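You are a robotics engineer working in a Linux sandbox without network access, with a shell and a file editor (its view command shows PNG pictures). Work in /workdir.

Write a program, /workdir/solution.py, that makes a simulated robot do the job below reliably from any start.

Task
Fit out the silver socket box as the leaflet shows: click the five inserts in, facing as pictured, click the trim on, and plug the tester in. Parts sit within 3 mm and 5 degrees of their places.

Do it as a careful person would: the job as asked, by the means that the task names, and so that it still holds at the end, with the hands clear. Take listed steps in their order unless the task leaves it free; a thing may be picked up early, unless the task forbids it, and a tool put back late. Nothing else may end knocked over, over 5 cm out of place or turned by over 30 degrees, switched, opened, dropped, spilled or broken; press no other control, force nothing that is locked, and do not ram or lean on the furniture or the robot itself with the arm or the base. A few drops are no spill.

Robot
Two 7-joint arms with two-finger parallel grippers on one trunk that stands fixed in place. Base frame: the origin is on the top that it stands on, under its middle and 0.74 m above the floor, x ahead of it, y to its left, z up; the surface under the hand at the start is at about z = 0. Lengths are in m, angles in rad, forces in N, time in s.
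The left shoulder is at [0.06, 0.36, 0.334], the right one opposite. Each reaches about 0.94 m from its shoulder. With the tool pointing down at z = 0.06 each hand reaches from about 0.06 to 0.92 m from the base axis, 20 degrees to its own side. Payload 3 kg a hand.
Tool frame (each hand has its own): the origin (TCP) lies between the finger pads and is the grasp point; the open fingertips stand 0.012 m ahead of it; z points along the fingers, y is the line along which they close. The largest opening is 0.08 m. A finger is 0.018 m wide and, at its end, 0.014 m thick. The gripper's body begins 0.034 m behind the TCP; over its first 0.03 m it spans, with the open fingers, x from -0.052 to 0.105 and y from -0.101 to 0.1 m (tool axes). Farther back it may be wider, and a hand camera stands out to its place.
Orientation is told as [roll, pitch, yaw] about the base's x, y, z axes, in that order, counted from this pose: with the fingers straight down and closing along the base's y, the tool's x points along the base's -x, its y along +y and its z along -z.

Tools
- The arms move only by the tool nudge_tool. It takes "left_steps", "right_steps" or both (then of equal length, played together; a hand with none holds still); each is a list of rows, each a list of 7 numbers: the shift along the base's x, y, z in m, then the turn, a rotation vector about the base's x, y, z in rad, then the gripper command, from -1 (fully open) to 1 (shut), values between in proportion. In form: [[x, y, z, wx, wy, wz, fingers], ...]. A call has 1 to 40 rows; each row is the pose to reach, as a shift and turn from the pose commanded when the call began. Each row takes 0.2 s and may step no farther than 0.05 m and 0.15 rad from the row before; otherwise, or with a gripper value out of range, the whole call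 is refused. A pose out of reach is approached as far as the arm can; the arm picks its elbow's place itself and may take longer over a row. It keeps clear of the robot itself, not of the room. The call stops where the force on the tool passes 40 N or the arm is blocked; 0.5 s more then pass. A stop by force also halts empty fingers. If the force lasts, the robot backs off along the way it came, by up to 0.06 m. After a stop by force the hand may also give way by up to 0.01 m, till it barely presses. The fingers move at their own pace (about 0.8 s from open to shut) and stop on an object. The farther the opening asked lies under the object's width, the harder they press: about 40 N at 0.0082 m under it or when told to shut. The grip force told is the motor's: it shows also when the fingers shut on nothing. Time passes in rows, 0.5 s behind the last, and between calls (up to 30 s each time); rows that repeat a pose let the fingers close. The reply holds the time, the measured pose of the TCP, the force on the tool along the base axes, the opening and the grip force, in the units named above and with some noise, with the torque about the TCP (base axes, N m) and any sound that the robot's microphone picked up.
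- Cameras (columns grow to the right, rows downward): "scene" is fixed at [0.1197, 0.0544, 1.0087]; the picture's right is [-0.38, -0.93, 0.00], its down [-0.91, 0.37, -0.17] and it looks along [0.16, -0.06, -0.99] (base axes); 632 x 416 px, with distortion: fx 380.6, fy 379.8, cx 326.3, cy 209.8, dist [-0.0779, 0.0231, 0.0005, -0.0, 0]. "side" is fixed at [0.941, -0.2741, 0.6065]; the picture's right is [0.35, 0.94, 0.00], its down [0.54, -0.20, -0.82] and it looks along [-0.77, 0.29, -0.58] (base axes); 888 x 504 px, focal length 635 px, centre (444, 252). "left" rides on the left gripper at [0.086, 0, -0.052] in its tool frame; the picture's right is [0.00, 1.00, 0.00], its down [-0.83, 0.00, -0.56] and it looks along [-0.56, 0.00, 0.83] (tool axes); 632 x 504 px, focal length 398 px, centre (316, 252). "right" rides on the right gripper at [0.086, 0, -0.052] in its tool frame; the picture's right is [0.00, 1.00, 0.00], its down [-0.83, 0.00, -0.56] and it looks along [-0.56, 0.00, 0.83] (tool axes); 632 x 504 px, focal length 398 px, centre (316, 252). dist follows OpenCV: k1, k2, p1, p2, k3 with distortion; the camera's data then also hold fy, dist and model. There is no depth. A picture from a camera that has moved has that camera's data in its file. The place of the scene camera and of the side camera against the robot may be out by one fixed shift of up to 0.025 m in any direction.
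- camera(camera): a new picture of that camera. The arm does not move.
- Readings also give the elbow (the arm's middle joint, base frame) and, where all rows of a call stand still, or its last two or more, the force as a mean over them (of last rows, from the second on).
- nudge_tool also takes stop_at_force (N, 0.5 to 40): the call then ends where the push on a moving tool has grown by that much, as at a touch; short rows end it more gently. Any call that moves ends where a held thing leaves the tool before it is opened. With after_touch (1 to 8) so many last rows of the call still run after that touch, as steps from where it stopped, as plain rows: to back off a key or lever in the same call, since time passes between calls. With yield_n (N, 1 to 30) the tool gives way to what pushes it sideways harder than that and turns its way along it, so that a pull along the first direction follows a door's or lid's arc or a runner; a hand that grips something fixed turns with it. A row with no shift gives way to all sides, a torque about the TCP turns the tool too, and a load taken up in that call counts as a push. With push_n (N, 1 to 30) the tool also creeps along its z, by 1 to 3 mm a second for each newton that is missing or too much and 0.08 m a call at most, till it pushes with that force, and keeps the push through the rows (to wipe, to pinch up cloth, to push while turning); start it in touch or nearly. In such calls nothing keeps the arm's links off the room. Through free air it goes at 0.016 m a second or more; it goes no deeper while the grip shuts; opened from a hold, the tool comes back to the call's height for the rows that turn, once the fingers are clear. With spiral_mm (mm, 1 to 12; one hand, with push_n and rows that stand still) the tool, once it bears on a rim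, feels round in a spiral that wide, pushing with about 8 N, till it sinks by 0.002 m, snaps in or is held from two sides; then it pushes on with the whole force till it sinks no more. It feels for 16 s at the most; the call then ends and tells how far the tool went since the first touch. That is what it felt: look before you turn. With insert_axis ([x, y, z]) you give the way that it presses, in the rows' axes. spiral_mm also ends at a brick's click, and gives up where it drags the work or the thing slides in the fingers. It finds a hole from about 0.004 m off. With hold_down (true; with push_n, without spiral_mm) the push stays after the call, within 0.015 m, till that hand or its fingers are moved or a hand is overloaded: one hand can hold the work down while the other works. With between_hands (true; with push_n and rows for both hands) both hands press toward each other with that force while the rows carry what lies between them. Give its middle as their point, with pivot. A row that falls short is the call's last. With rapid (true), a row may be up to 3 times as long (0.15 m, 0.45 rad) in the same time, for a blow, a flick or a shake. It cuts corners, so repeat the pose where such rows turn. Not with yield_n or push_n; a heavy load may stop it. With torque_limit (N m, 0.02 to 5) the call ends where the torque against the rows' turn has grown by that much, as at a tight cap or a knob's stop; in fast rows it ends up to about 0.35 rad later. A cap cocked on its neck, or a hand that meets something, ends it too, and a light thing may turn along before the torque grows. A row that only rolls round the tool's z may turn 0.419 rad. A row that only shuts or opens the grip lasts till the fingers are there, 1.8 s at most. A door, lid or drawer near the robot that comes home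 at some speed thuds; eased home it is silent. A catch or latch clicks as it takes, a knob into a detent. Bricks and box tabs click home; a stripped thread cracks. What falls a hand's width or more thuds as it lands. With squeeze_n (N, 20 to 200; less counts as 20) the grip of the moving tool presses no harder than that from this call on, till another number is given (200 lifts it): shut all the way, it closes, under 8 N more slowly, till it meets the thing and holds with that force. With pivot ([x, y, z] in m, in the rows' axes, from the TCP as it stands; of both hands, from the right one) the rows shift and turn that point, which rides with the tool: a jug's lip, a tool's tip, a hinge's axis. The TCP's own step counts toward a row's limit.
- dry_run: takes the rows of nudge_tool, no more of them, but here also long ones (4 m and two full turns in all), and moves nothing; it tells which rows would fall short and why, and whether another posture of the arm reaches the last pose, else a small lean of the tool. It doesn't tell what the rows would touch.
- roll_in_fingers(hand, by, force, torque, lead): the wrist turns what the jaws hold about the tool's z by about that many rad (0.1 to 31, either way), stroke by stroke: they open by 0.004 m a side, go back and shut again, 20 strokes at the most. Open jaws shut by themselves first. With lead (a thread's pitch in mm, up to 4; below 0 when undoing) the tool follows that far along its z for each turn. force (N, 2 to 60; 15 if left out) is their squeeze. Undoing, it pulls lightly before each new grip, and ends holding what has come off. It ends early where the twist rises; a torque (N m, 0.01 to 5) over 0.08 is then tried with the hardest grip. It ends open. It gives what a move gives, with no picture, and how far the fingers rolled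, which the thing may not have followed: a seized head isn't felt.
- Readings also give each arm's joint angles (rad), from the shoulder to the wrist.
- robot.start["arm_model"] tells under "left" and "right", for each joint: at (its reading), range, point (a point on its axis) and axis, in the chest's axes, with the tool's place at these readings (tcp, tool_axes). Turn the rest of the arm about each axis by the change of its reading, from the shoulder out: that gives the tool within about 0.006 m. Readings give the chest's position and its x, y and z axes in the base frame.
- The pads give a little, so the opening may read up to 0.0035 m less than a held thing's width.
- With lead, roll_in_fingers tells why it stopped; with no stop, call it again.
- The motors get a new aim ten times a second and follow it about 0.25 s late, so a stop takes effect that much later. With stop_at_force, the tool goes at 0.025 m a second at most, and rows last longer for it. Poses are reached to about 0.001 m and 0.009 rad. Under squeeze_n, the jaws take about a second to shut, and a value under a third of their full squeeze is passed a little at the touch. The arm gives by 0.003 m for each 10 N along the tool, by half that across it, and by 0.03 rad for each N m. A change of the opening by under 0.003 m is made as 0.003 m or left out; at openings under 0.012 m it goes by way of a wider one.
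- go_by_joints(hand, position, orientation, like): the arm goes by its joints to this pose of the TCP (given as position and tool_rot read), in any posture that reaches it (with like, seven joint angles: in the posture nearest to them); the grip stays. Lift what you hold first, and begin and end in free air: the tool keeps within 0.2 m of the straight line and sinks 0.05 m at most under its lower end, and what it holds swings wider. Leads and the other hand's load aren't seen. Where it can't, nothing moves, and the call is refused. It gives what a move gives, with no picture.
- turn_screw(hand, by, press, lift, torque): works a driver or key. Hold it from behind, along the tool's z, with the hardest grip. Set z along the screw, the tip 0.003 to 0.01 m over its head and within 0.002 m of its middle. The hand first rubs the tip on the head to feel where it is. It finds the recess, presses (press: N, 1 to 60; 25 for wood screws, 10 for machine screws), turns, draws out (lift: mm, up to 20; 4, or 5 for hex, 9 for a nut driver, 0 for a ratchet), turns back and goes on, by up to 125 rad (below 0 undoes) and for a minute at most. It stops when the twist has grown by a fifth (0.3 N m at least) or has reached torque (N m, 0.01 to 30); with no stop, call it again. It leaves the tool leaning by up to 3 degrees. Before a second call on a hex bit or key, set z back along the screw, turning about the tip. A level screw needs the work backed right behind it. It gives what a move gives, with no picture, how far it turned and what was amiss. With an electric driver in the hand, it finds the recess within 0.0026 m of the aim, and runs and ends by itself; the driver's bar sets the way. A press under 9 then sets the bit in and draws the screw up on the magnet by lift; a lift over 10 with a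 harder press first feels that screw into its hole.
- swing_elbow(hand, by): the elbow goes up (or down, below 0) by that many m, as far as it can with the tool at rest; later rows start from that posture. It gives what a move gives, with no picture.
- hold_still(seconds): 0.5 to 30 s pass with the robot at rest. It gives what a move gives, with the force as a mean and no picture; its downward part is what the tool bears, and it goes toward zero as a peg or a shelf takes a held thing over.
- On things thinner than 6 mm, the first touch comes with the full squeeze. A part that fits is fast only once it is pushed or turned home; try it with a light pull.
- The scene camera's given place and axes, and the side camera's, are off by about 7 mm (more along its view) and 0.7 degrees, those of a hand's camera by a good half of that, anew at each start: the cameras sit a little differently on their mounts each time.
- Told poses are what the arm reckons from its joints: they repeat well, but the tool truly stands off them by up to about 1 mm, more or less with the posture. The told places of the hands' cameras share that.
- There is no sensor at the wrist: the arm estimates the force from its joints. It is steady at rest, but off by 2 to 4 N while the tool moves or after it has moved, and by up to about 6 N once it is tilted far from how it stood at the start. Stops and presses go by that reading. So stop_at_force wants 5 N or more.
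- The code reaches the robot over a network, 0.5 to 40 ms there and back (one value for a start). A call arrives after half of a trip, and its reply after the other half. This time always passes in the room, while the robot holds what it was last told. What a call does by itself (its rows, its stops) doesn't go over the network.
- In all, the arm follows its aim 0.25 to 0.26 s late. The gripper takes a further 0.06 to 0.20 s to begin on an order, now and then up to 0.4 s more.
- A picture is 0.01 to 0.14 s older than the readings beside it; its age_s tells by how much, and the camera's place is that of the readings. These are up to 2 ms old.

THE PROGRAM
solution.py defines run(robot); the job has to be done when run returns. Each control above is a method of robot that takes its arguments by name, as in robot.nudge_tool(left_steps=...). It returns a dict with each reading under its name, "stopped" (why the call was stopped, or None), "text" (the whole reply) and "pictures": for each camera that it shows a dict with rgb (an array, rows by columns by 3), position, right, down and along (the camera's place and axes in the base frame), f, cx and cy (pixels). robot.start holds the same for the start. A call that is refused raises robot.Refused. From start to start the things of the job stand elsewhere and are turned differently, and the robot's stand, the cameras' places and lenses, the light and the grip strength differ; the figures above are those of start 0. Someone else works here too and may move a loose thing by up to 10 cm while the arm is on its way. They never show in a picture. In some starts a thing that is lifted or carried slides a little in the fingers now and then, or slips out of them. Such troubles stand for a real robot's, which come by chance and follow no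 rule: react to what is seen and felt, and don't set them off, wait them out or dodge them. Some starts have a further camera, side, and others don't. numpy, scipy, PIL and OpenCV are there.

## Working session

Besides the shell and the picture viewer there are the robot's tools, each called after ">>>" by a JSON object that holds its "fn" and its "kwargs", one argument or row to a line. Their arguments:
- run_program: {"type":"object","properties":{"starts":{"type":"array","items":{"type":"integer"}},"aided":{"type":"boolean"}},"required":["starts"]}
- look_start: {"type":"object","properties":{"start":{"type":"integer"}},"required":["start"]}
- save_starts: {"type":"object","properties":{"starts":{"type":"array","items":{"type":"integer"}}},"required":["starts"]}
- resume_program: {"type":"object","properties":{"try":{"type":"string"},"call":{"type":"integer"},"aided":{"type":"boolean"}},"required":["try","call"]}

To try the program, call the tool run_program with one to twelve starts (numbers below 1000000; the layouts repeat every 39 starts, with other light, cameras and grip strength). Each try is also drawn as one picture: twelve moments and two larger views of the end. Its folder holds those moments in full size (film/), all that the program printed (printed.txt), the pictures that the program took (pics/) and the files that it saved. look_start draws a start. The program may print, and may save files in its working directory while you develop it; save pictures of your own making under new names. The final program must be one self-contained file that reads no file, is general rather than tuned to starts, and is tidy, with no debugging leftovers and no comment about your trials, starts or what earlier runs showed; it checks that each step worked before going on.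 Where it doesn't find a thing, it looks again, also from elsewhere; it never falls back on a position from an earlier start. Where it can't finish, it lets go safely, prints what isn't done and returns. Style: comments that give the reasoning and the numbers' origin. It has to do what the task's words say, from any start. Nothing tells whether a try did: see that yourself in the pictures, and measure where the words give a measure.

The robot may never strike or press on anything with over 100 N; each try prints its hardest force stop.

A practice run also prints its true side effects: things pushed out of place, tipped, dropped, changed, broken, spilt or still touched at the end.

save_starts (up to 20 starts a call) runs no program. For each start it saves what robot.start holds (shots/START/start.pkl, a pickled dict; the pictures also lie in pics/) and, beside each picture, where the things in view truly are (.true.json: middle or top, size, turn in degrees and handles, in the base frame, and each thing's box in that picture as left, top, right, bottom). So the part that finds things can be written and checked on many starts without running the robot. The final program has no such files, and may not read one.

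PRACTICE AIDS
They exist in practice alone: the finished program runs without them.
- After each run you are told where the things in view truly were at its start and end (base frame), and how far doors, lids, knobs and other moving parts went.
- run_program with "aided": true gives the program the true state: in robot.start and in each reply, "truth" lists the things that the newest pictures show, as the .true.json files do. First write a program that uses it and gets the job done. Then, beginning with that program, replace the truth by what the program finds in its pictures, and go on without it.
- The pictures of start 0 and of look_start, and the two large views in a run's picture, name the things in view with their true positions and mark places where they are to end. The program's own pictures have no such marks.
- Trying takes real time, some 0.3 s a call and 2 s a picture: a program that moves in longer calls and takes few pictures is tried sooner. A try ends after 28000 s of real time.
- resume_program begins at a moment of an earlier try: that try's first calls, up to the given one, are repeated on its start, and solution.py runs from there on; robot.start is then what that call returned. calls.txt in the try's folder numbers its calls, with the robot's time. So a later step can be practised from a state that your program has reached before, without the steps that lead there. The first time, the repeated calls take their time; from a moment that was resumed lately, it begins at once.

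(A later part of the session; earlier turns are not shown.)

```bash
cd /workdir; cat dev/parts/c_vision.py
```

```text
# ------------------------------------------------------------------------------------- sight

Fit = namedtuple("Fit", "score pose")
NOTHING = Fit(0.0, None)
# How far a fit may leave its first guess: shifts, then turns.
LEVEL = np.array([0.02, 0.02, 0.4 * MM, 0.2 * DEG, 0.2 * DEG, 0.5])
RESTING = np.array([0.02, 0.02, 0.05 * MM, 0.05 * DEG, 0.05 * DEG, 0.5])
ALOFT = np.array([0.02, 0.02, 0.01, 0.2 * DEG, 0.2 * DEG, 0.5])
LOOSE = np.array([0.02, 0.02, 0.01, 0.2, 0.2, 0.5])
FIXED = np.array([MM, MM, 0.5 * MM, 0.002, 0.002, 0.004])
GUIDED = np.array([0.2 * MM, 0.2 * MM, 5 * MM, 0.0002, 0.0002, 0.002])
SLIDING = np.array([5 * MM, MM, 5 * MM, 0.001, 0.0005, 0.001])    # these two along the tool's axes
SWINGING = np.array([5 * MM, MM, 5 * MM, 0.001, 0.2, 0.001])


def ramp(value, zero, one):
    return np.clip((value - zero) / (one - zero), 0, 1)


def best_of(fits):
    return max(fits, key=lambda fit: fit.score, default=NOTHING)


def told_pose(picture):
    axes = np.array([picture["right"], picture["down"], picture["along"]]).T
    return pose_at(picture["position"], turn(turn_vector(axes)))


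class Camera:
    """A hand camera: its told pose on the tool, its error on its mount, its colour for the bench."""

    def __init__(self, on_tool):
        self.on_tool, self.mount, self.grey = on_tool, np.eye(4), None


class View:
    """One picture of a hand camera, with its colours given as shares of the bench's."""

    def __init__(self, picture, camera, gap):
        rgb = picture["rgb"].astype(np.float32)
        if camera.grey is None:
            camera.grey = np.median(rgb.reshape(-1, 3), axis=0)
        self.camera, self.rgb, self.f = camera, rgb / camera.grey, picture["f"]
        # The told centre counts from the corner of the first pixel, an array from its middle.
        self.centre = np.array([picture["cx"], picture["cy"]]) - 0.5
        self.size = np.array(rgb.shape[1::-1])
        self.gap = gap
        self.place(told_pose(picture))
        self.likeness = self._likeness(cv2.GaussianBlur(self.rgb, (0, 0), 1))

    def place(self, told):
        """Set where the picture was taken, and with that the tool and the fingers that it shows."""
        self.told, self.tool = told, told @ inverse(self.camera.on_tool)
        self.fingers = [(self.tool @ pose_at(sign * self.gap / 2 * Y, np.diag([sign, sign, 1])),
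                         np.multiply(low, MM), np.multiply(high, MM)) for sign in (1, -1)
                        for low, high in (((-10.5, -1, -8), (10.5, 16, 13.5)),
                                          ((-12, 5, -45), (12, 27, -6)))]

    @staticmethod
    def _likeness(rgb):
        """For each colour, how well each pixel agrees with it (0 to 1)."""
        hue, saturation, value = cv2.split(cv2.cvtColor(rgb, cv2.COLOR_RGB2HSV))
        maps = {name: ramp(np.abs((hue - middle + 180) % 360 - 180), 1.5 * width, width)
                * ramp(saturation, full - 0.18, full) * ramp(saturation * value, 0.06, 0.14)
                for name, (middle, width, full) in HUES.items()}
        maps["wood"] *= ramp(saturation, 0.68, 0.55)
        maps["light"] = ramp(value, 0.9, 1.25) * ramp(saturation, 0.4, 0.25)
        maps["dark"] = ramp(value, 0.85, 0.6) * ramp(saturation * value, 0.3, 0.18)
        maps["any"] = np.ones_like(value)
        return np.array([maps[name] for name in COLOURS], np.float32)

    @property
    def pose(self):
        return self.told @ self.camera.mount

    @property
    def eye(self):
        return self.pose[:3, 3]

    def project(self, points):
        local = (points - self.eye) @ self.pose[:3, :3]
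        return self.centre + self.f * local[..., :2] / np.maximum(local[..., 2:], MM)

    def shows(self, points, cuboids=()):
        pixels = self.project(points)
        inside = ((pixels > 4) & (pixels < self.size - 5)).all(-1)
        return inside & ~Solids([*self.fingers, *cuboids]).hide(points, self.eye)

    @staticmethod
    def sample(image, pixels):
        flat = np.clip(pixels, -9, 9999).astype(np.float32).reshape(len(pixels), -1, 2)
        values = cv2.remap(image, flat, None, cv2.INTER_LINEAR, borderMode=cv2.BORDER_REPLICATE)
        return values.reshape(pixels.shape[:-1] + image.shape[2:])


def edges_of(shape, pose, eye):
    """The edge samples that face the eye, in the base frame; "other" points across the edge."""
    own_eye = transform(inverse(pose), eye[None])[0]
    edges = shape.edges.copy()
    sight = unit(own_eye - edges["point"])
    first, second = (edges["face"] * sight).sum(1), (edges["other"] * sight).sum(1)
    outline = edges["kind"] == OUTLINE
    across = unit(np.cross(edges["along"], sight))
    outward = edges["other"] + outline[:, None] * edges["face"]
    edges["other"] = across * np.sign((across * outward).sum(1, keepdims=True))
    edges["point"] += edges["radius"][:, None] * edges["other"]
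    end_on = np.abs((edges["along"] * sight).sum(1)) > 0.985
    edges = edges[np.where(outline, first * second < 0, first > 0.15) & ~end_on]
    edges = edges[~Solids(shape.placed(np.eye(4), -1.3 * MM)).hide(edges["point"], own_eye)]
    edges["point"] = transform(pose, edges["point"])
    for key in ("along", "other"):
        edges[key] = edges[key] @ pose[:3, :3].T
    return edges


def patches_of(shape, pose, eye):
    """The colour samples that face the eye, and the share of area that each stands for."""
    own_eye = transform(inverse(pose), eye[None])[0]
    weight = (shape.patches["face"] * unit(own_eye - shape.patches["point"])).sum(1)
    keep = weight > 0.15
    keep[keep] = ~Solids(shape.placed(np.eye(4), -0.3 * MM)).hide(shape.patches["point"][keep],
                                                                  own_eye)
    patches = shape.patches[keep]
    patches["point"] = transform(pose, patches["point"])
    return patches, weight[keep]


def on_pins(edges):
    return edges["detail"] & (edges["kind"] == OUTLINE)


Match = namedtuple("Match", "edges gradient miss trust")


def match(view, shape, pose, others, reach):
    """Look across each expected edge, up to reach pixels, for the edge in the picture.

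    Gives for each sample the pixels that it moves per metre, how many pixels away the picture's
    edge lies, and how clear that is (0 to 1)."""
    edges = edges_of(shape, pose, view.eye)
    edges = edges[view.shows(edges["point"], others)]
    if not len(edges):
        return Match(edges, np.zeros((0, 3)), np.zeros(0), np.zeros(0))
    pixels = view.project(edges["point"])
    flow = (view.project(edges["point"][:, None] + 1e-5 * np.eye(3)) - pixels[:, None]) / 1e-5
    along = unit((edges["along"][..., None] * flow).sum(1))
    across = along[:, ::-1] * [1, -1]
    across *= np.sign(((edges["other"][..., None] * flow).sum(1) * across).sum(1, keepdims=True))
    steps = np.arange(-np.ceil(reach) - 3, np.ceil(reach) + 3.1, 0.5)
    strips = (pixels[:, None, None] + steps[:, None, None] * across[:, None, None]
              + np.arange(-1.5, 2)[:, None] * along[:, None, None])
    profile = cv2.GaussianBlur(view.sample(view.rgb, strips).mean(2), (11, 1), 1.4)
    slopes = np.gradient(profile, 0.5, axis=1)
    drop = -(slopes * MIXES[edges["colour"]][:, None]).sum(2)
    response = np.where((edges["kind"] == STROKE)[:, None], np.gradient(drop, 0.5, axis=1),
                        np.where((edges["colour"] == ANY)[:, None],
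                                 np.sqrt((slopes ** 2).mean(2)), drop))
    before, here, after = response[:, 4:-6], response[:, 5:-5], response[:, 6:-4]
    steps = steps[5:-5]
    peaks = np.where((here >= before) & (here > after), np.maximum(here, 0), 0)
    # The glint down the middle of a pin must not outbid its faint outline.
    bids = np.minimum(peaks, np.where(on_pins(edges), 0.05, np.inf)[:, None])
    pick = np.arange(len(edges)), (bids * np.exp(-1.5 * (steps / reach) ** 2)).argmax(1)
    bend = np.minimum(before[pick] - 2 * here[pick] + after[pick], -1e-9)
    miss = steps[pick[1]] + np.clip(0.25 * (before[pick] - after[pick]) / bend, -0.5, 0.5)
    # The cameras' grain makes slopes of up to about 0.01 a pixel.
    return Match(edges, (flow * across[:, None]).sum(2), miss, ramp(peaks[pick], 0.01, 0.035))


def equations(found, centre, reach):
    """Weighted rows that tie a small shift, and turn about the centre, to the edges' misses."""
    weight = np.sqrt(found.trust) / (1 + (found.miss / (0.5 * reach)) ** 2)
    # A wide search would take one side of a pin, or the glint on it, for the other side.
    weight[on_pins(found.edges)] *= reach < 2.1
    rows = np.c_[found.gradient, np.cross(found.edges["point"] - centre, found.gradient)]
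    return rows * weight[:, None], found.miss * weight


def reaches(view, pose, doubt):
    """Ever shorter search widths, in pixels, for a pose that may be out by doubt."""
    first = doubt * view.f / np.linalg.norm(pose[:3, 3] - view.eye)
    return np.r_[np.geomspace(max(first, 3), 2, 5), 2]


def refine(views, shape, guess, others=(), slack=LEVEL, axes=np.eye(3), doubt=3 * MM):
    """Gauss-Newton fit of the pose to the edges; slack is given along the axes."""
    pose, prior = guess, np.kron(np.eye(2), axes.T) / slack[:, None]
    for widths in zip(*[reaches(view, guess, doubt) for view in views]):
        parts = [equations(match(view, shape, pose, others, reach), pose[:3, 3], reach)
                 for view, reach in zip(views, widths)]
        rows, wanted = map(np.concatenate, zip((prior, prior @ offset(pose, guess)), *parts))
        pose = stepped(pose, np.linalg.solve(rows.T @ rows, rows.T @ wanted))
    return Fit(agreement(views, shape, pose, others), pose)


def colour_agreement(views, shape, pose, others):
    """How well the colours agree (0 to 1), and the largest share of the thing that a view shows."""
    total = count = share = 0.0
    for view in views:
        patches, weight = patches_of(shape, pose, view.eye)
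        shown = weight * view.shows(patches["point"], others)
        columns, rows = np.clip(view.project(patches["point"]).round(), 0, view.size - 1).T
        total += shown @ view.likeness[patches["colour"], rows.astype(int), columns.astype(int)]
        count += shown.sum()
        share = max(share, shown.sum() / max(weight.sum(), 1e-9))
    return total / max(count, 1e-9), share


def agreement(views, shape, pose, others=(), error=0.6 * MM):
    """How well outline, details and colours agree with the pictures (0 to 1)."""
    hits, detail = [], []
    for view in views:
        # Shape and pose are allowed the error, and the picture's edges about a pixel.
        tolerance = np.hypot(0.9, error * view.f / np.linalg.norm(pose[:3, 3] - view.eye))
        found = match(view, shape, pose, others, 2 * tolerance)
        hits.append(found.trust * np.exp(-0.5 * (found.miss / tolerance) ** 2))
        detail.append(found.edges["detail"])
    hits, detail = np.concatenate(hits), np.concatenate(detail)
    colours, share = colour_agreement(views, shape, pose, others)
    weight = 1.0 + detail
    return hits @ weight / (weight.sum() + 2) * np.sqrt(colours) * ramp(share, 0.1, 0.4)


def turns_with(ups, step, span=360):
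    """Axes for a thing that has one of the ups on top, for every heading."""
    tips = [Rotation.align_vectors([Z], [up])[0].as_matrix() for up in ups]
    return [turn(yaw * DEG * Z) @ tip for tip in tips for yaw in np.arange(0, span, step)]


def search(view, shape, turns, place, radius, cell, others=(), floor=0.0):
    """Slide the shape, in each of the turns, over a plan view about the place; best first."""
    poses = [shape.resting(place, axes, floor) for axes in turns]
    level = transform(poses[0], shape.corners())[:, 2].max()
    if view.eye[2] < level + 0.04:
        return []       # from so low there is no plan view
    slide = int(radius / cell)
    spread = int((np.linalg.norm(shape.corners(), axis=1).max() + 0.035) / cell)
    span = np.arange(-slide - spread, slide + spread + 1) * cell
    points = grid(place[0] + span, place[1] + span, [level])
    pixels = view.project(points).reshape(len(span), len(span), 2)
    shown = view.shows(points, others).reshape(len(span), len(span))
    plan = view.sample(cv2.GaussianBlur(view.rgb, (0, 0), 0.8), pixels)
    # Sixteen maps a colour for its edges by direction, and one for the colour itself. What is
    # hidden speaks neither for nor against a pose.
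    maps = np.zeros((len(COLOURS), 17) + shown.shape, np.float32)
    for colour in {*shape.edges["colour"], *shape.patches["colour"]}:
        slopes = np.array(np.gradient(plan @ MIXES[colour]))
        steepness = np.hypot(*slopes) + 1e-6
        for k in range(16):
            drop = -(np.cos(k * np.pi / 8) * slopes[0] + np.sin(k * np.pi / 8) * slopes[1])
            drop = np.abs(drop) if colour == ANY else drop
            maps[colour, k] = cv2.blur(ramp(drop, 0.02, 0.07) * (drop / steepness) ** 4, (2, 2))
        maps[colour, 16] = view.sample(view.likeness[colour], pixels)
    maps[..., ~shown] = 0.3
    windows = np.lib.stride_tricks.sliding_window_view(maps, (2 * slide + 1,) * 2, axis=(2, 3))
    eye = view.eye

    def on_plan(points):
        return eye[:2] + (points - eye)[:, :2] * (level - eye[2]) / (points - eye)[:, 2:]

    def cells(points):
        found = np.round((on_plan(points) - place[:2]) / cell).astype(int)
        return tuple(np.clip(found + spread, 0, 2 * spread).T)

    fits = []
    for pose in poses:
        edges, (patches, weight) = edges_of(shape, pose, eye), patches_of(shape, pose, eye)
        if not len(edges) or not len(patches):
            continue
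        at = on_plan(edges["point"])
        across = (on_plan(edges["point"] + 1e-4 * edges["along"]) - at)[:, ::-1] * [1, -1]
        outward = on_plan(edges["point"] + 1e-4 * edges["other"]) - at
        across *= np.sign((across * outward).sum(1, keepdims=True))
        way = np.round(np.arctan2(across[:, 1], across[:, 0]) * 8 / np.pi).astype(int) % 16
        total = windows[(edges["colour"], way, *cells(edges["point"]))].mean(0)
        total = total + np.tensordot((weight / weight.sum()).astype(np.float32),
                                     windows[(patches["colour"], 16, *cells(patches["point"]))], 1)
        best = np.array(np.unravel_index(total.argmax(), total.shape))
        fits.append(Fit(total.max() / 2, shifted(pose, np.r_[(best - slide) * cell, 0])))
    return sorted(fits, key=lambda fit: -fit.score)


def distinct(fits, count):
    kept = []
    for fit in fits:
        if not any(near(fit.pose, other.pose, 0.01, 22 * DEG) for other in kept):
            kept.append(fit)
            if len(kept) == count:
                break
    return kept


def spots(view, colour, others, least, level):
    """Places on the bench where a part-sized area has more of the colour than its surroundings."""
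    xs, ys = np.arange(-0.08, 0.75, 4 * MM), np.arange(-0.72, 0.72, 4 * MM)
    points = grid(xs, ys, [level]).reshape(len(xs), len(ys), 3)
    pixels = view.project(points)
    plan = view.sample(view.likeness[COLOURS.index(colour)], pixels)
    if colour == "light":
        # Under a lamp the bench is as light as a white part is elsewhere, but over a wider area.
        light = view.sample(cv2.blur(view.rgb, (3, 3)), pixels).min(2) + 0.01
        bench = np.maximum(cv2.morphologyEx(light, cv2.MORPH_OPEN, np.ones((19, 19))), 0.6)
        plan = ramp(light / bench, 1.15, 1.6)
    plan[plan > 0] *= view.shows(points[plan > 0], others)
    plan = cv2.blur(plan, (9, 9)) - 0.6 * cv2.blur(plan, (25, 25))
    places = []
    while plan.max() > least and len(places) < 3:
        i, j = np.unravel_index(plan.argmax(), plan.shape)
        places.append(points[i, j])
        plan[max(i - 10, 0):i + 11, max(j - 10, 0):j + 11] = 0
    return places


def evidence(views, shape, fit, others):
    """A fit's agreement beyond chance, summed over the edges that the pictures show.

    No picture speaks against pins that would be hidden or would stick in another thing, so the
    score alone would favour such poses."""
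    if fit.pose is None:
        return 0
    shown = sum(len(match(view, shape, fit.pose, others, 2).edges) for view in views)
    buried = np.mean(Solids(others).distance(transform(fit.pose, shape.corners())) < -4 * MM)
    return (fit.score - buried - 0.3) * shown


def best_twin(views, shape, fit, others, slack):
    """Try the poses that look nearly the same: quarter turns or, for long things, a bar's width along."""
    upright = np.eye(3)[np.abs(fit.pose[2, :3]).argmax()]
    axis = upright if shape is SHAPES["tester"] else Z
    changes = [pose_at(axes=turn(k * DEG * axis)) for k in (90, 180, 270)]
    if shape in (SHAPES["trim"], SHAPES["box"]):
        changes = [pose_at(x * MM * X) for x in (-6, 6)]
    twins = [refine(views, shape, fit.pose @ change, others, slack) for change in changes]
    return max([fit, *twins], key=lambda f: evidence(views, shape, f, others) + 1.5 * (f is fit))


def as_lying(views, shape, fit, others):
    """Hold a free fit to how things can lie: level, or else propped up by something."""
    def borne(fit, sunk):
        touching = Solids(others).distance(transform(fit.pose, shape.edges["point"])).min() < doubt
        return Fit(fit.score - 0.3 * (not touching or shape.bottom(fit.pose) < -sunk), fit.pose)

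    # Distance shows worst. If a known floor is near, the thing is slid onto it along the sight.
    sight = fit.pose[:3, 3] - views[0].eye
    doubt = 3 * MM + 0.025 * np.linalg.norm(sight)
    choices = [(0.06, borne(fit, doubt))]
    if shape.lean(fit.pose) < 12 * DEG:
        righting = np.cross(fit.pose[:3, :3] @ shape.nearest_up(fit.pose), Z)
        level = refine(views, shape, stepped(fit.pose, np.r_[0, 0, 0, righting]), others, ALOFT)
        choices.append((0.03, borne(level, 0)))
        for floor in (0, REST_TOP) if shape is SHAPES["trim"] else (0,):
            height = shape.bottom(level.pose) - floor
            if abs(height) < 2 * doubt and unit(sight)[2] < -0.3:
                guess = shifted(level.pose, -sight * height / sight[2])
                choices.append((0, refine(views, shape, guess, others, RESTING)))
    return max(choices, key=lambda choice: choice[1].score - choice[0])[1]


def find_resting(view, shape, place, others):
    fits = search(view, shape, turns_with(shape.ups[:1], 10), place, 0.03, 1.5 * MM, others)
    fit = best_of(refine([view], shape, f.pose, others) for f in distinct(fits, 3))
    return best_twin([view], shape, fit, others, LEVEL) if fit.score > 0.3 else fit


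def find_tumbled(view, shape, place, others, floor=0.0):
    """For a thing that leans on something: any of 60 evenly spread own directions may be up."""
    heights, angles = np.linspace(-1, 1, 60), np.arange(60) * np.pi * (3 - np.sqrt(5))
    ups = np.c_[np.sqrt(1 - heights ** 2)[:, None] * np.c_[np.cos(angles), np.sin(angles)], heights]
    turns = turns_with([*shape.ups, *ups], 15)
    fits = search(view, shape, turns, place, 0.027, 1.8 * MM, others, floor)
    fits = [as_lying([view], shape, refine([view], shape, fit.pose, others, LOOSE, doubt=5 * MM), others)
            for fit in distinct(fits, 16)]
    if not fits:
        return NOTHING
    return refit([view], shape, max(fits, key=lambda f: evidence([view], shape, f, others)).pose, others)


def find_long(views, shape, turns, others=(), floor=0.0):
    """Search the whole work area for the box or the trim."""
    return best_of(best_twin([view], shape, refine([view], shape, fit.pose, others, doubt=6 * MM),
                             others, LEVEL) for view in views
                   for fit in search(view, shape, turns, (0.33, 0), 0.33, 3 * MM, others, floor)[:3])


def find_leaflet(views):
    """The pose of the middle of the leaflet's foot, by where its print shows as dark blots."""
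    blots = []
    for view in views:
        grey = np.log(view.rgb.mean(2) + 0.05)
        paper = cv2.morphologyEx(cv2.blur(grey, (3, 3)), cv2.MORPH_CLOSE, np.ones((35, 35)))
        ink = ramp(paper - grey, 0.25, 0.6).astype(np.float32)
        blots.append(cv2.GaussianBlur(ink, (0, 0), 5) - cv2.GaussianBlur(ink, (0, 0), 16))

    def best(trials):
        points = INK @ (turn(trials[:, 2:] * Z) @ FACING).swapaxes(1, 2)
        points = (points + trials[:, None] * [1, 1, 0]).swapaxes(0, 1)
        total = count = 0
        for view, blot in zip(views, blots):
            shown = np.array([view.shows(row) for row in points])
            total = total + (view.sample(blot, view.project(points)) * shown).sum(0)
            count = count + shown.sum(0)
        score = total / (count + 10)
        return score.max(), trials[score.argmax()]

    _, trial = best(grid(np.arange(0.38, 0.68, 0.01), np.arange(-0.4, 0.44, 0.01),
                         np.arange(-20, 21, 4) * DEG))
    for step in (3 * MM, MM):
        score, trial = best(trial + grid(*[np.arange(-4, 5)] * 3) * [step, step, 4 * step])
    return Fit(score, pose_at([*trial[:2], 0], turn(trial[2] * Z) @ FACING))


def find_about(view, shape, guess, others=(), slack=LEVEL):
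    """Fit a thing whose turn is known, and its place to within 2 cm."""
    fits = search(view, shape, [guess[:3, :3]], guess[:3, 3], 0.02, 1.5 * MM, others, shape.bottom(guess))
    return refine([view], shape, fits[0].pose if fits else guess, others, slack)


def refit(views, shape, pose, others):
    """Fit a thing anew where it was."""
    fit = best_twin(views, shape, refine(views, shape, pose, others, LOOSE), others, LOOSE)
    return as_lying(views, shape, fit, others)


def find_seated(view, shape, guesses, others):
    """Fit a part in a seat, which only lets it stand proud, unless it clearly lies otherwise.

    Joints and mirrorings about a seated part blur its edges, hence the larger error allowed."""
    def best(fits):
        return best_of(Fit(agreement([view], shape, pose, others, 1.2 * MM), pose) for _, pose in fits)

    guided = best(refine([view], shape, guess, others, GUIDED) for guess in guesses)
    free = best(refit([view], shape, guess, others) for guess in guesses)
    if free.score < guided.score + 0.03:
        return guided
    turned = not near(guided.pose, free.pose, 1, 45 * DEG)
    return free if turned or guided.score < min(free.score - 0.1, 0.72) else guided


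def find_held(view, shape, hold, others, may_swing):
    """Fit a part between the pads, where it can slide along them and swing about their axis.

    One picture shows a swing poorly, so the part is taken to sit as it did unless a slide fits
    better, and to have swung only if that fits better still."""
    def rated(pose):
        return Fit(agreement([view], shape, pose, others, 0.25 * MM), pose)

    def fit_from(pose, slack, doubt):
        return rated(refine([view], shape, pose, others, slack, view.tool[:3, :3], doubt).pose)

    def best(swings, slack):
        slides = 5 * MM * np.arange(-1, 2)
        trials = grid(slides, slides + 3 * MM, swings) if kept.score < 0.6 else ()
        guesses = [view.tool @ pose_at((x, 0, z), turn(swing * Y)) @ inverse(hold)
                   for x, z, swing in [(0, 0, 0), *trials]]
        fit = best_of([fit_from(kept.pose, slack, MM)]
                      + [fit_from(guess, slack, 3 * MM) for guess in guesses])
        return best_of([fit, fit_from(fit.pose, slack, MM)])

    kept = rated(view.tool @ inverse(hold))
    fits = [kept, best([0], SLIDING),
            best((-0.3, -0.1, 0.1, 0.3), SWINGING) if may_swing else NOTHING]
    return fits[np.argmax([fit.score for fit in fits] - np.array([0, 0.02, 0.07]))]


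def find(name, view, others, thorough):
    """Search a picture for a loose thing lying as usual or, if thorough, in any way."""
    shape, solids, fits = SHAPES[name], Solids(others), []
    if name == "trim":
        for floor in (0, 0.025, 0.04, 0.055) if thorough else (REST_TOP,):
            fit = find_long([view], shape, turns_with([Z], 2, 180), others, floor)
            fits += [refit([view], shape, fit.pose, others)] if fit.score else []
    elif not thorough or name == "stand":
        fits = [find_resting(view, shape, place, others)
                for place in spots(view, shape.colour, others, 0.35, 0.03)]
    else:
        for (colour, least), floor in itertools.product(
                {"dark": 0.35, shape.colour: 0.08}.items(), (0, BOX_TOP)):
            fits += [find_tumbled(view, shape, place, others, floor)
                     for place in spots(view, colour, others, least, floor + 0.03)
                     if not floor or solids.distance(place) < 0.045]
    return best_of(fit for fit in fits if fit.score and solids.distance(
        transform(fit.pose, shape.patches["point"])).mean() > 2 * MM)


def confirm(views, shape, pose, others):
    """Fit a doubtful find to close views from two sides; it scores as in the worse of them."""
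    floor = max(shape.bottom(pose), 0)
    guesses = [pose] + [refit([view], shape, pose, others).pose for view in views]
    if len(shape.ups) > 1:
        guesses += [find_tumbled(view, shape, pose[:3, 3], others, floor).pose for view in views]
    fit = best_of(refit(views, shape, guess, others) for guess in guesses if views and guess is not None)
    scores = [agreement([view], shape, fit.pose, others) for view in views
              if colour_agreement([view], shape, fit.pose, others)[1] > 0.4]
    return Fit(min(fit.score, min(scores, default=0)), fit.pose)


def calibrate(views, box):
    """Fit the box's pose and the camera's error on its mount to views from several sides.

    The mount's error turns with the hand while the box stays, which tells the two apart."""
    camera, shape, guess = views[0].camera, SHAPES["box"], box
    # The box is screwed flat to the bench, and seems to leave it only by the arm's own errors.
    # A hand camera is out by about 4 mm and 0.4 degrees.
    prior = np.diag(1 / np.r_[0.02, 0.02, 0.05 * MM, 0.3 * DEG, 0.3 * DEG, 0.1,
                              [4 * MM] * 3, [0.4 * DEG] * 3])
    seen = [find_about(view, shape, box, slack=LOOSE).pose for view in views]
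    for reach in (3, 4, 3, 2, 2):
        parts = [(prior, prior @ np.r_[offset(box, guess), offset(camera.mount, np.eye(4))])]
        for view, pose in zip(views, seen):
            found = match(view, shape, pose, (), reach)
            rows, wanted = equations(found, pose[:3, 3], reach)
            own = equations(found, view.eye, reach)[0] @ np.kron(np.eye(2), view.told[:3, :3])
            parts.append((np.c_[rows, -own], wanted + rows @ offset(box, pose)))
        rows, wanted = map(np.concatenate, zip(*parts))
        step = np.linalg.solve(rows.T @ rows, rows.T @ wanted)
        box, camera.mount = stepped(box, step[:6]), stepped(camera.mount, step[6:])
        seen = [box] * len(views)
    return Fit(agreement(views, shape, box, error=MM), box)
```

```bash
cd /workdir; cat dev/parts/g_job.py
```

```text
# --------------------------------------------------------------------------------------- job

SURE = 0.55             # agreement from which on a fit is believed; clutter stays under 0.45
CLEAR = 0.75            # from close by, a right pose scores more than this, a nearly right one less


class Scout:
    """Moves the empty hands about and keeps the bench's map true to what they see."""

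    def __init__(self, robot):
        self.body = Body(robot)
        chest = pose_at(robot.start["chest position"], np.array(robot.start["chest axes"]).T)
        self.arms = {hand: Arm(robot.start["arm_model"][hand], chest) for hand in HANDS}
        self.bench = Bench([arm.shoulder for arm in self.arms.values()])
        self.planner = Planner(self.arms, self.bench)
        self.fitted = []
        self.lost = {}          # things that are not where they were, and their last poses

    def fold(self):
        """Leave the start: straight up to 0.15 m over the leaflet's top, then to the sides."""
        for hand in HANDS:
            tool = self.body.tool(hand)
            self.body.move(hand, [shifted(tool, max(0.42 - tool[2, 3], 0) * Z)])
        for hand in HANDS * 2:
            if not self.parked(hand):
                self.body.go(hand, self.arms[hand].pose(PARK), PARK)

    def parked(self, hand):
        return np.abs(self.body.joints(hand) - PARK).max() < 0.15

    def park(self, hand):
        if not self.parked(hand):
            self._follow(hand, PARK)

    def travel(self, hand, posture):
        self.park(HANDS[hand == "left"])
        self._follow(hand, posture)

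    def _follow(self, hand, posture):
        body, arm = self.body, self.arms[hand]
        # Short legs leave the robot no choice of another way; where it refuses, shorter ones follow.
        for leg in (1.2, 0.6, 0.3):
            path = self.planner.joint_path(hand, body.joints(hand), posture, body.gap(hand))
            if path is None:
                body.withdraw(hand, 0.02)
                continue
            stops = [q for a, b in zip([body.joints(hand), *path], path)
                     for q in np.linspace(a, b, int(np.abs(b - a)[:6].max() / leg) + 2)[1:]]
            if all(body.go(hand, arm.pose(q), q) for q in stops):
                return
            if body.reading["stopped"]:
                break
        self.planner.refused[hand].append(posture)
        raise Trouble(f"the {hand} arm found no way")

    def stand_at(self, tools, hands=HANDS, back=0.0):
        """Bring an open hand to, or that far short of, one of the tool poses; early ones first."""
        solids = self.bench.solids()
        tools = [tool for tool in tools if clearance(solids, tool, PALM) > 4 * MM
                 and clearance(solids, backed(tool, back), hand_balls(OPEN)) > AMPLE]
        stances = [stance for hand in hands
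                   for stance in self.planner.stances(hand, tools, self.body.joints(hand), back)]
        if not stances:
            raise Trouble("no arm can stand there")
        stance = min(stances, key=lambda s: s.cost + 0.5 * self.parked(s.hand) + 0.02 * s.index)
        self.travel(stance.hand, stance.posture)
        self.body.set_gap(stance.hand, OPEN)
        return stance.hand

    def look_at(self, target, distance, yaws, slant, hands=HANDS):
        tools = [looking(target, distance, yaw * DEG, slant * DEG) for yaw in yaws]
        return self.body.picture(self.stand_at(tools, hands))

    def tour(self, places, distance):
        """Pictures of each place from two sides, as far as the arms get there."""
        tall = Solids(self.bench.trunk)
        for place in places:
            tools = [looking(place, distance, yaw * DEG, slant * DEG)
                     for slant in (20, 5, 35) for yaw in range(0, 360, 45)]
            tools = [t for t in tools if not tall.hide(place[None], transform(t, CAMERA_AT[None])[0])]
            for _ in range(2):
                try:
                    view = self.body.picture(self.stand_at(tools))
                except Trouble:
                    continue
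                tools = [tool for tool in tools if tool[:3, 1] @ view.tool[:3, 1] < 0.3]
                yield view

    def wider_tour(self):
        """From 0.42 m a picture takes in half a metre or more; the bench is 1.2 m by 0.9 m."""
        middle = self.bench.poses["box"][1, 3] if "box" in self.bench.poses else 0
        return self.tour(grid((0.14, 0.42), middle + np.array([0, 0.33, -0.33]), [0.04]), 0.42)

    def survey(self):
        """Find everything from above, and true the hand cameras on the empty box."""
        bench, views = self.bench, []
        for hand, side in SIDE.items():
            for target, distance, slant in (((0.28, 0.22 * side, 0), 0.5, 0),
                                            ((0.5, 0.1 * side, 0), 0.55, 22)):
                views.append(self.look_at(np.array(target), distance, [0], slant, [hand]))
        bench.leaflet = find_leaflet(views[1::2]).pose
        turns = [turn(yaw * DEG * Z) @ FACING for yaw in range(-30, 31, 2)]
        for batch in itertools.chain([views], ([view] for view in self.wider_tour())):
            box = find_long(batch, SHAPES["box"], turns, bench.things())
            if box.score > SURE:
                break
        else:
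            raise Trouble("the socket box is nowhere to be seen")
        bench.place_box([box.pose])
        bench.place_box([self.true_camera(hand) for hand in reversed(HANDS)])
        for name in ("trim", "stand", "tester", *sorted(INSERTS, key=lambda n: "black" in n)):
            fit = best_of(find(name, view, bench.things(), False) for view in views)
            if fit.score > SURE:
                bench.poses[name] = fit.pose
            else:
                self.lost[name] = None if fit.score < 0.35 else fit.pose
        self.seek_lost()
        if "trim" in bench.poses:
            bench.rest = shifted(bench.poses["trim"], -bench.poses["trim"][2, 3] * Z)

    def true_camera(self, hand):
        """Calibrate on up to four views, at least 50 degrees apart. Gives the box as they show it."""
        views, box = [], self.bench.poses["box"]
        for x in 0.04 * np.array([1, -1, -1, 1]):
            tools = [looking(box[:3, 3] + x * box[:3, 0], distance, yaw * DEG, 30 * DEG)
                     for distance in (0.19, 0.26) for yaw in range(0, 360, 20)]
            tools = [t for t in tools if all(t[:3, 1] @ view.tool[:3, 1] < 0.64 for view in views)]
            try:
                views.append(self.body.picture(self.stand_at(tools, [hand])))
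            except Trouble:
                continue
        fit = calibrate(views, box) if len(views) > 1 else NOTHING
        if fit.score < SURE:
            raise Trouble(f"the {hand} camera could not be trued on the box")
        return fit.pose

    def lose(self, name):
        self.lost[name] = self.bench.poses.pop(name, None)

    def seek_lost(self):
        """Look for each lost thing about where it was, then all over the bench."""
        for name, last in list(self.lost.items()):
            nearby = () if last is None else self.tour([np.r_[last[:2, 3], 0.04]], 0.3)
            pose = self.seek(name, nearby)
            pose = self.seek(name, self.wider_tour()) if pose is None else pose
            del self.lost[name]
            if pose is not None:
                self.bench.poses[name] = pose

    def seek(self, name, tour):
        """The pose in which a tour shows a thing, or None. Odd finds get a closer look."""
        shape, others, sockets = SHAPES[name], self.bench.things(name), self.bench.sockets(name)
        views, fits = [], []
        for view in tour:
            views.append(view)
            fit = best_of([find(name, view, others, False), find_seated(view, shape, sockets, others)])
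            if fit.score > 0.7:
                return fit.pose
            fits.append(fit)
        fits += [find(name, view, others, True) for view in views]
        fits = sorted((fit for fit in fits if fit.score > 0.35), key=lambda fit: -fit.score)
        for fit in distinct(fits, 4):
            close = list(self.tour([fit.pose[:3, 3]], 0.3 if name == "trim" else 0.19))
            fit = confirm(close, shape, fit.pose, others)
            if fit.score > 0.5:
                return fit.pose
        return None

    def glance(self, hand, target):
        """Check the loose things that the hand sees well against the map."""
        view, bench = self.body.picture(hand), self.bench
        for name, pose in list(bench.poses.items()):
            shape, others = SHAPES[name], bench.things(name)
            if (name in ("box", *self.fitted) or np.linalg.norm(pose[:3, 3] - view.eye) > 0.32
                    or colour_agreement([view], shape, pose, others)[1] < 0.5):
                continue
            fit = refit([view], shape, pose, others)
            if fit.score < SURE:
                fit = best_of([fit, find(name, view, others, False)])
            if fit.score < CLEAR and name == target and name != "trim":
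                other = find_tumbled(view, shape, pose[:3, 3], others, max(shape.bottom(pose), 0))
                if evidence([view], shape, other, others) > evidence([view], shape, fit, others) + 4:
                    fit = other
            if fit.score > SURE:
                bench.poses[name] = fit.pose
            elif fit.score < (0.45 if name == target else 0.35):
                self.lose(name)


class Fitter(Scout):
    """Takes the parts to their seats and presses them home."""

    def fit(self, name):
        """Bring one part home, starting afresh from what is seen whenever a step fails."""
        barred, clicks, troubles = [], self.body.clicks, Counter()
        for _ in range(24):
            try:
                self.seek_lost()
                if name not in self.bench.poses:
                    self.lose(name)
                    raise Trouble("it is nowhere to be seen")
                if self.entered(name):
                    self.press(name, clicks)
                    self.fitted.append(name)
                    return
                self.transfer(self.approach(self.choose(name, barred)))
                barred.clear()
            except Trouble as trouble:
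                print(f"{name}: {trouble}")
                troubles[str(trouble)] += 1
                if troubles[str(trouble)] > 6:
                    break
        raise Trouble(f"the {name} could not be fitted")

    def entered(self, name, height=None):
        """Whether the part stands in its seat the right way round, at most that much proud."""
        pose = self.bench.poses[name]
        for goal in self.planner.seats(name):
            step = offset(goal.pose, pose)
            if (np.hypot(*step[:2]) < 3 * MM and np.linalg.norm(step[3:]) < 5 * DEG
                    and step[2] < (height or DEPTH[name] - 1.5 * MM)):
                return True
        return False

    def choose(self, name, barred):
        """Plan the next move. Its grip is barred, so that another is tried should it fail."""
        now = {hand: self.body.joints(hand) for hand in HANDS}
        plan = self.planner.next_move(name, now, barred) or self.planner.make_room(name, now, barred)
        if plan is None:
            barred.clear()
            self.lose(name)
            raise Trouble("no way to take it")
        barred.append((plan.hand, self.bench.poses[plan.name] @ plan.grip.hold))
        return plan

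    def approach(self, plan):
        """Stand off the part and make sure that the plan still holds."""
        bench, name, pose = self.bench, plan.name, self.bench.poses[plan.name]
        self.travel(plan.hand, plan.posture)
        self.body.set_gap(plan.hand, OPEN)
        self.glance(plan.hand, name)
        if self.lost or not near(pose, bench.poses[name], 6 * MM, 6 * DEG):
            raise Trouble("things do not lie as they did")
        grip = next(self.planner.takeable(name, bench.poses[name], [plan.grip], SCANT), None)
        if grip is None:
            raise Trouble("the fingers have less room than it seemed")
        return plan._replace(grip=grip)

    def transfer(self, plan):
        """One move of a part in one grip. If it fails on the way, the part goes back."""
        body, poses = self.body, self.bench.poses
        name, hand, grip, trail = plan.name, plan.hand, plan.grip, []
        try:
            self.straddle(hand, poses[name] @ grip.hold, grip)
            grip = self.between_pads(name, hand, grip)[0]
            if not near(grip.hold, plan.grip.hold, 5 * MM, 8 * DEG):
                raise Trouble("it does not lie as it did")
            task = hand, name, grip, body.tool(hand), body.joints(hand), [self.end(name, grip, plan.goal)]
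            way = self.planner.carry(*task, AMPLE) or self.planner.carry(*task, SCANT)
            if way is None:
                raise Trouble("no way to carry it")
            self.close(hand, grip)
            self.haul(hand, grip, way[2], trail)
            grip = (self.insert if plan.goal.slack else self.put_down)(name, hand, grip, plan.goal)
            proud = offset(plan.goal.pose @ grip.hold, body.tool(hand))[2]
            poses[name] = shifted(plan.goal.pose, proud * Z * bool(plan.goal.slack))
        except Trouble:
            if self.holds(hand, grip):
                body.move(hand, trail[:0:-1], 0.02)
            if self.holds(hand, grip):
                body.move(hand, trail[:1], 0.003, stop_at_force=8)
            if trail:
                poses[name] = body.tool(hand) @ inverse(grip.hold)
            self.lose(name)
            raise
        finally:
            self.let_go(hand, grip)

    def holds(self, hand, grip):
        """The pads give by up to 3.5 mm. In a crooked grip a block may twist to its least width."""
        least = (35 * MM if grip.crooked else grip.width) - 4 * MM
        return self.body.asked_gap[hand] == 0 and least < self.body.gap(hand) < grip.width + 2 * MM

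    def straddle(self, hand, take, grip):
        body = self.body
        body.set_gap(hand, grip.opening)
        if not (body.move(hand, [backed(take, 0.035)], 0.005, stop_at_force=10)
                and body.move(hand, [take], 0.003, stop_at_force=8)):
            raise Trouble("the fingers did not get round it")

    def close(self, hand, grip):
        self.body.set_gap(hand, 0)
        if not self.holds(hand, grip):
            raise Trouble("the fingers did not close on it")

    def check_held(self, hand, grip):
        if not self.holds(hand, grip):
            raise Trouble("it left the fingers")

    def between_pads(self, name, hand, grip):
        """The grip as a new picture shows it, since parts slide in the fingers; and the picture."""
        view = self.body.picture(hand)
        others = Solids(self.bench.things(name)).near(view.tool[:3, 3], 0.1).cuboids
        shape, pose = HELD[name], view.tool @ inverse(grip.hold)
        if Solids(others).hide(transform(pose, shape.patches["point"]), view.eye).mean() > 0.8:
            return grip, view       # something stands between it and the camera
        may_swing = self.holds(hand, grip) or shape.lean(pose) > 3 * DEG
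        fit = find_held(view, shape, grip.hold, others, may_swing)
        if fit.score < 0.35:
            raise Trouble("it cannot be made out between the fingers")
        return grip._replace(hold=inverse(fit.pose) @ view.tool), view

    def haul(self, hand, grip, path, trail):
        """Carry along the path, and add to the trail as much of it as was gone."""
        for _ in range(3):
            rest = path[len(trail):]
            arrived = self.body.move(hand, rest, 0.02)
            misses = [np.linalg.norm(offset(self.body.tool(hand), pose) * PACES) for pose in rest]
            trail += list(rest[:len(rest) if arrived else np.argmin(misses)])
            self.check_held(hand, grip)
            if arrived:
                return
            if self.body.reading["stopped"]:
                break
        raise Trouble("the arm did not get there")

    def end(self, name, grip, goal):
        ends = self.planner.ends(name, grip, [goal], SCANT)
        if not ends:
            raise Trouble("held like this it cannot be let go")
        return ends[0]

    def box_in(self, view, guess, name, pose):
        """The box as it shows in the same picture as a part in that pose, so that errors cancel."""
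        around = self.bench.things(name, "box", *INSERTS[:len(self.fitted)])
        around += SHAPES[name].placed(pose, MM)
        return refine([view], fitted_box(len(self.fitted)), guess, around, FIXED, doubt=3.5 * MM).pose

    def put_down(self, name, hand, grip, goal):
        """Lower the held part until it stands. Gives the grip as last seen."""
        body = self.body
        seen = grip if grip.crooked else self.between_pads(name, hand, grip)[0]
        if self.planner.ends(name, seen, [goal], SCANT):
            grip = seen
        release = self.end(name, grip, goal)[2]
        if body.move(hand, [shifted(release, 0.03 * Z)], 0.005, stop_at_force=8):
            body.move(hand, [release], 0.002, stop_at_force=6)
        self.check_held(hand, grip)
        if not near(body.tool(hand), release, 0.01, 3 * DEG):
            raise Trouble("it could not be set down")
        return grip

    def insert(self, name, hand, grip, goal):
        """Lower the held part into its seat until it can be let go. Gives the grip as last seen."""
        body, box = self.body, self.bench.poses["box"]
        seat = inverse(box) @ goal.pose
        for _ in range(3):
            for _ in range(2):
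                grip, view = self.between_pads(name, hand, grip)
                box = self.box_in(view, box, name, view.tool @ inverse(grip.hold))
                release = self.end(name, grip, goal)[2][2, 3]
                mouth = shifted(box @ seat @ grip.hold, DEPTH[name] * Z)
                poised = shifted(mouth, 3 * MM * Z)
                if not near(body.tool(hand), poised, 1.5 * MM, DEG):
                    body.move(hand, [poised], 4 * MM, stop_at_force=8)
                self.check_held(hand, grip)
            body.settle(hand, poised, transform(inverse(grip.hold), LEADING[name]))
            if self.ease_in(hand, grip, release, mouth[2, 3] - max(DEPTH[name] / 4, 3.5 * MM)):
                return grip
            body.move(hand, [shifted(body.tool(hand), 0.015 * Z)], 0.005)
            self.check_held(hand, grip)
        raise Trouble("it does not enter its seat")

    def ease_in(self, hand, grip, release, guided):
        """Lower the tool toward the release height; whether it got down to the guided height."""
        body = self.body
        aim = body.tool(hand)[:3, 3]
        for tries in range(3):
            if tries:
                # Seats have only 0.5 mm of play, but their bevels push the hand the right way.
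                shift = (body.tool(hand)[:3, 3] - aim) * [1, 1, 0]
                body.wiggle(hand, shift)
                aim = aim + shift
            self.check_held(hand, grip)
            body.lower(hand, release, 10)
            self.check_held(hand, grip)
            if body.tool(hand)[2, 3] < guided:
                return True
        return False

    def let_go(self, hand, grip):
        body = self.body
        if body.asked_gap[hand] == 0:
            body.set_gap(hand, min(max(body.gap(hand), grip.width) + 8 * MM, OPEN))
        body.withdraw(hand, 0.06)

    def press(self, name, clicks):
        """Push a part home that has entered its seat, and see that it is.

        It is pushed in the grip: under flat fingertips the arm would hit the stop hard when the
        clips let it in."""
        body, bench, seat = self.body, self.bench, self.bench.seat(name)
        choices = pushing_grips(name)
        above = 0.06 + max(bench.poses[name][2, 3] - seat[2, 3], 0)
        hand = self.stand_at([seat @ grip.hold for grip in choices], back=above)
        grip = min(choices, key=lambda g: np.linalg.norm(offset(body.tool(hand), seat @ g.hold)))
        home = self.check_seated(name, body.picture(hand), DEPTH[name] - 1.5 * MM) @ grip.hold
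        # Before it clicks, a part rests at least 1 mm proud.
        take = shifted(home, max(bench.poses[name][2, 3] - seat[2, 3], MM) * Z)
        try:
            self.straddle(hand, take, grip)
            self.close(hand, grip)
            # Push fits take up to 25 N, and the reading may be 4 N off.
            for force in (31, 36):
                self.push(hand, home, force)
                if body.clicks > clicks:
                    break
            else:
                self.try_pull(hand)
                self.push(hand, home, force)
        except Trouble:
            self.lose(name)
            raise
        finally:
            self.let_go(hand, grip)
        # The trim shows whole only along its length.
        distance, yaws = (0.24, (90, -90, 60, -60, 30, -30)) if name == "trim" else (0.17, range(0, 360, 45))
        self.check_seated(name, self.look_at(seat[:3, 3], distance, yaws, 30), 2 * MM)
        bench.poses[name] = seat

    def push(self, hand, home, force):
        """Bear down slowly up to the force; arm and pads give by up to 5 mm for each 10 N."""
        body = self.body
        way, limit = body.tool(hand)[2, 3] - home[2, 3] + force * 0.5 * MM, body.force(hand)[2] + force
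        for rows in np.array_split(np.full(int(way / (0.5 * MM)), -0.5 * MM), int(way / 0.02) + 1):
            growth = float(np.clip(limit - body.force(hand)[2], 5, force))
            if not body.rows(hand, np.outer(rows.cumsum(), UP), stop_at_force=growth):
                return
        raise Trouble("nothing bore up against the push")

    def try_pull(self, hand):
        """Take the weight off the part, then pull by 2 mm: a fast part holds with up to 7 N."""
        body = self.body
        for _ in range(3):
            body.rows(hand, [body.force(hand)[2] * 0.25 * MM * UP])
        height = body.tool(hand)[2, 3]
        body.rows(hand, np.outer((0.7, 1.4, 2), MM * UP))
        if body.tool(hand)[2, 3] > height + MM:
            raise Trouble("it has not clicked in")

    def check_seated(self, name, view, height):
        """See that a part is in its seat, at most that much proud. Gives the seat as seen."""
        bench, box = self.bench, self.bench.poses["box"]
        drift = self.box_in(view, box, name, bench.poses[name]) @ inverse(box)
        view.place(inverse(drift) @ view.told)
        fit = find_seated(view, SHAPES[name], (bench.seat(name), bench.poses[name]), bench.things(name))
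        bench.poses[name] = fit.pose
        if fit.score < 0.4 or not self.entered(name, height):
            self.lose(name)
            raise Trouble("it does not sit in its place")
        return drift @ bench.seat(name)


def run(robot):
    fitter = Fitter(robot)
    try:
        fitter.fold()
        fitter.survey()
        for name in PARTS:
            fitter.fit(name)
    except Trouble as trouble:
        print(f"Stopped: {trouble}.")
    for hand in HANDS:
        try:
            fitter.park(hand)
        except Trouble as trouble:
            print(f"Not parked: {trouble}.")
    missing = [name for name in PARTS if name not in fitter.fitted]
    print("Not fitted: " + ", ".join(missing) if missing else "All parts are fitted.")
```

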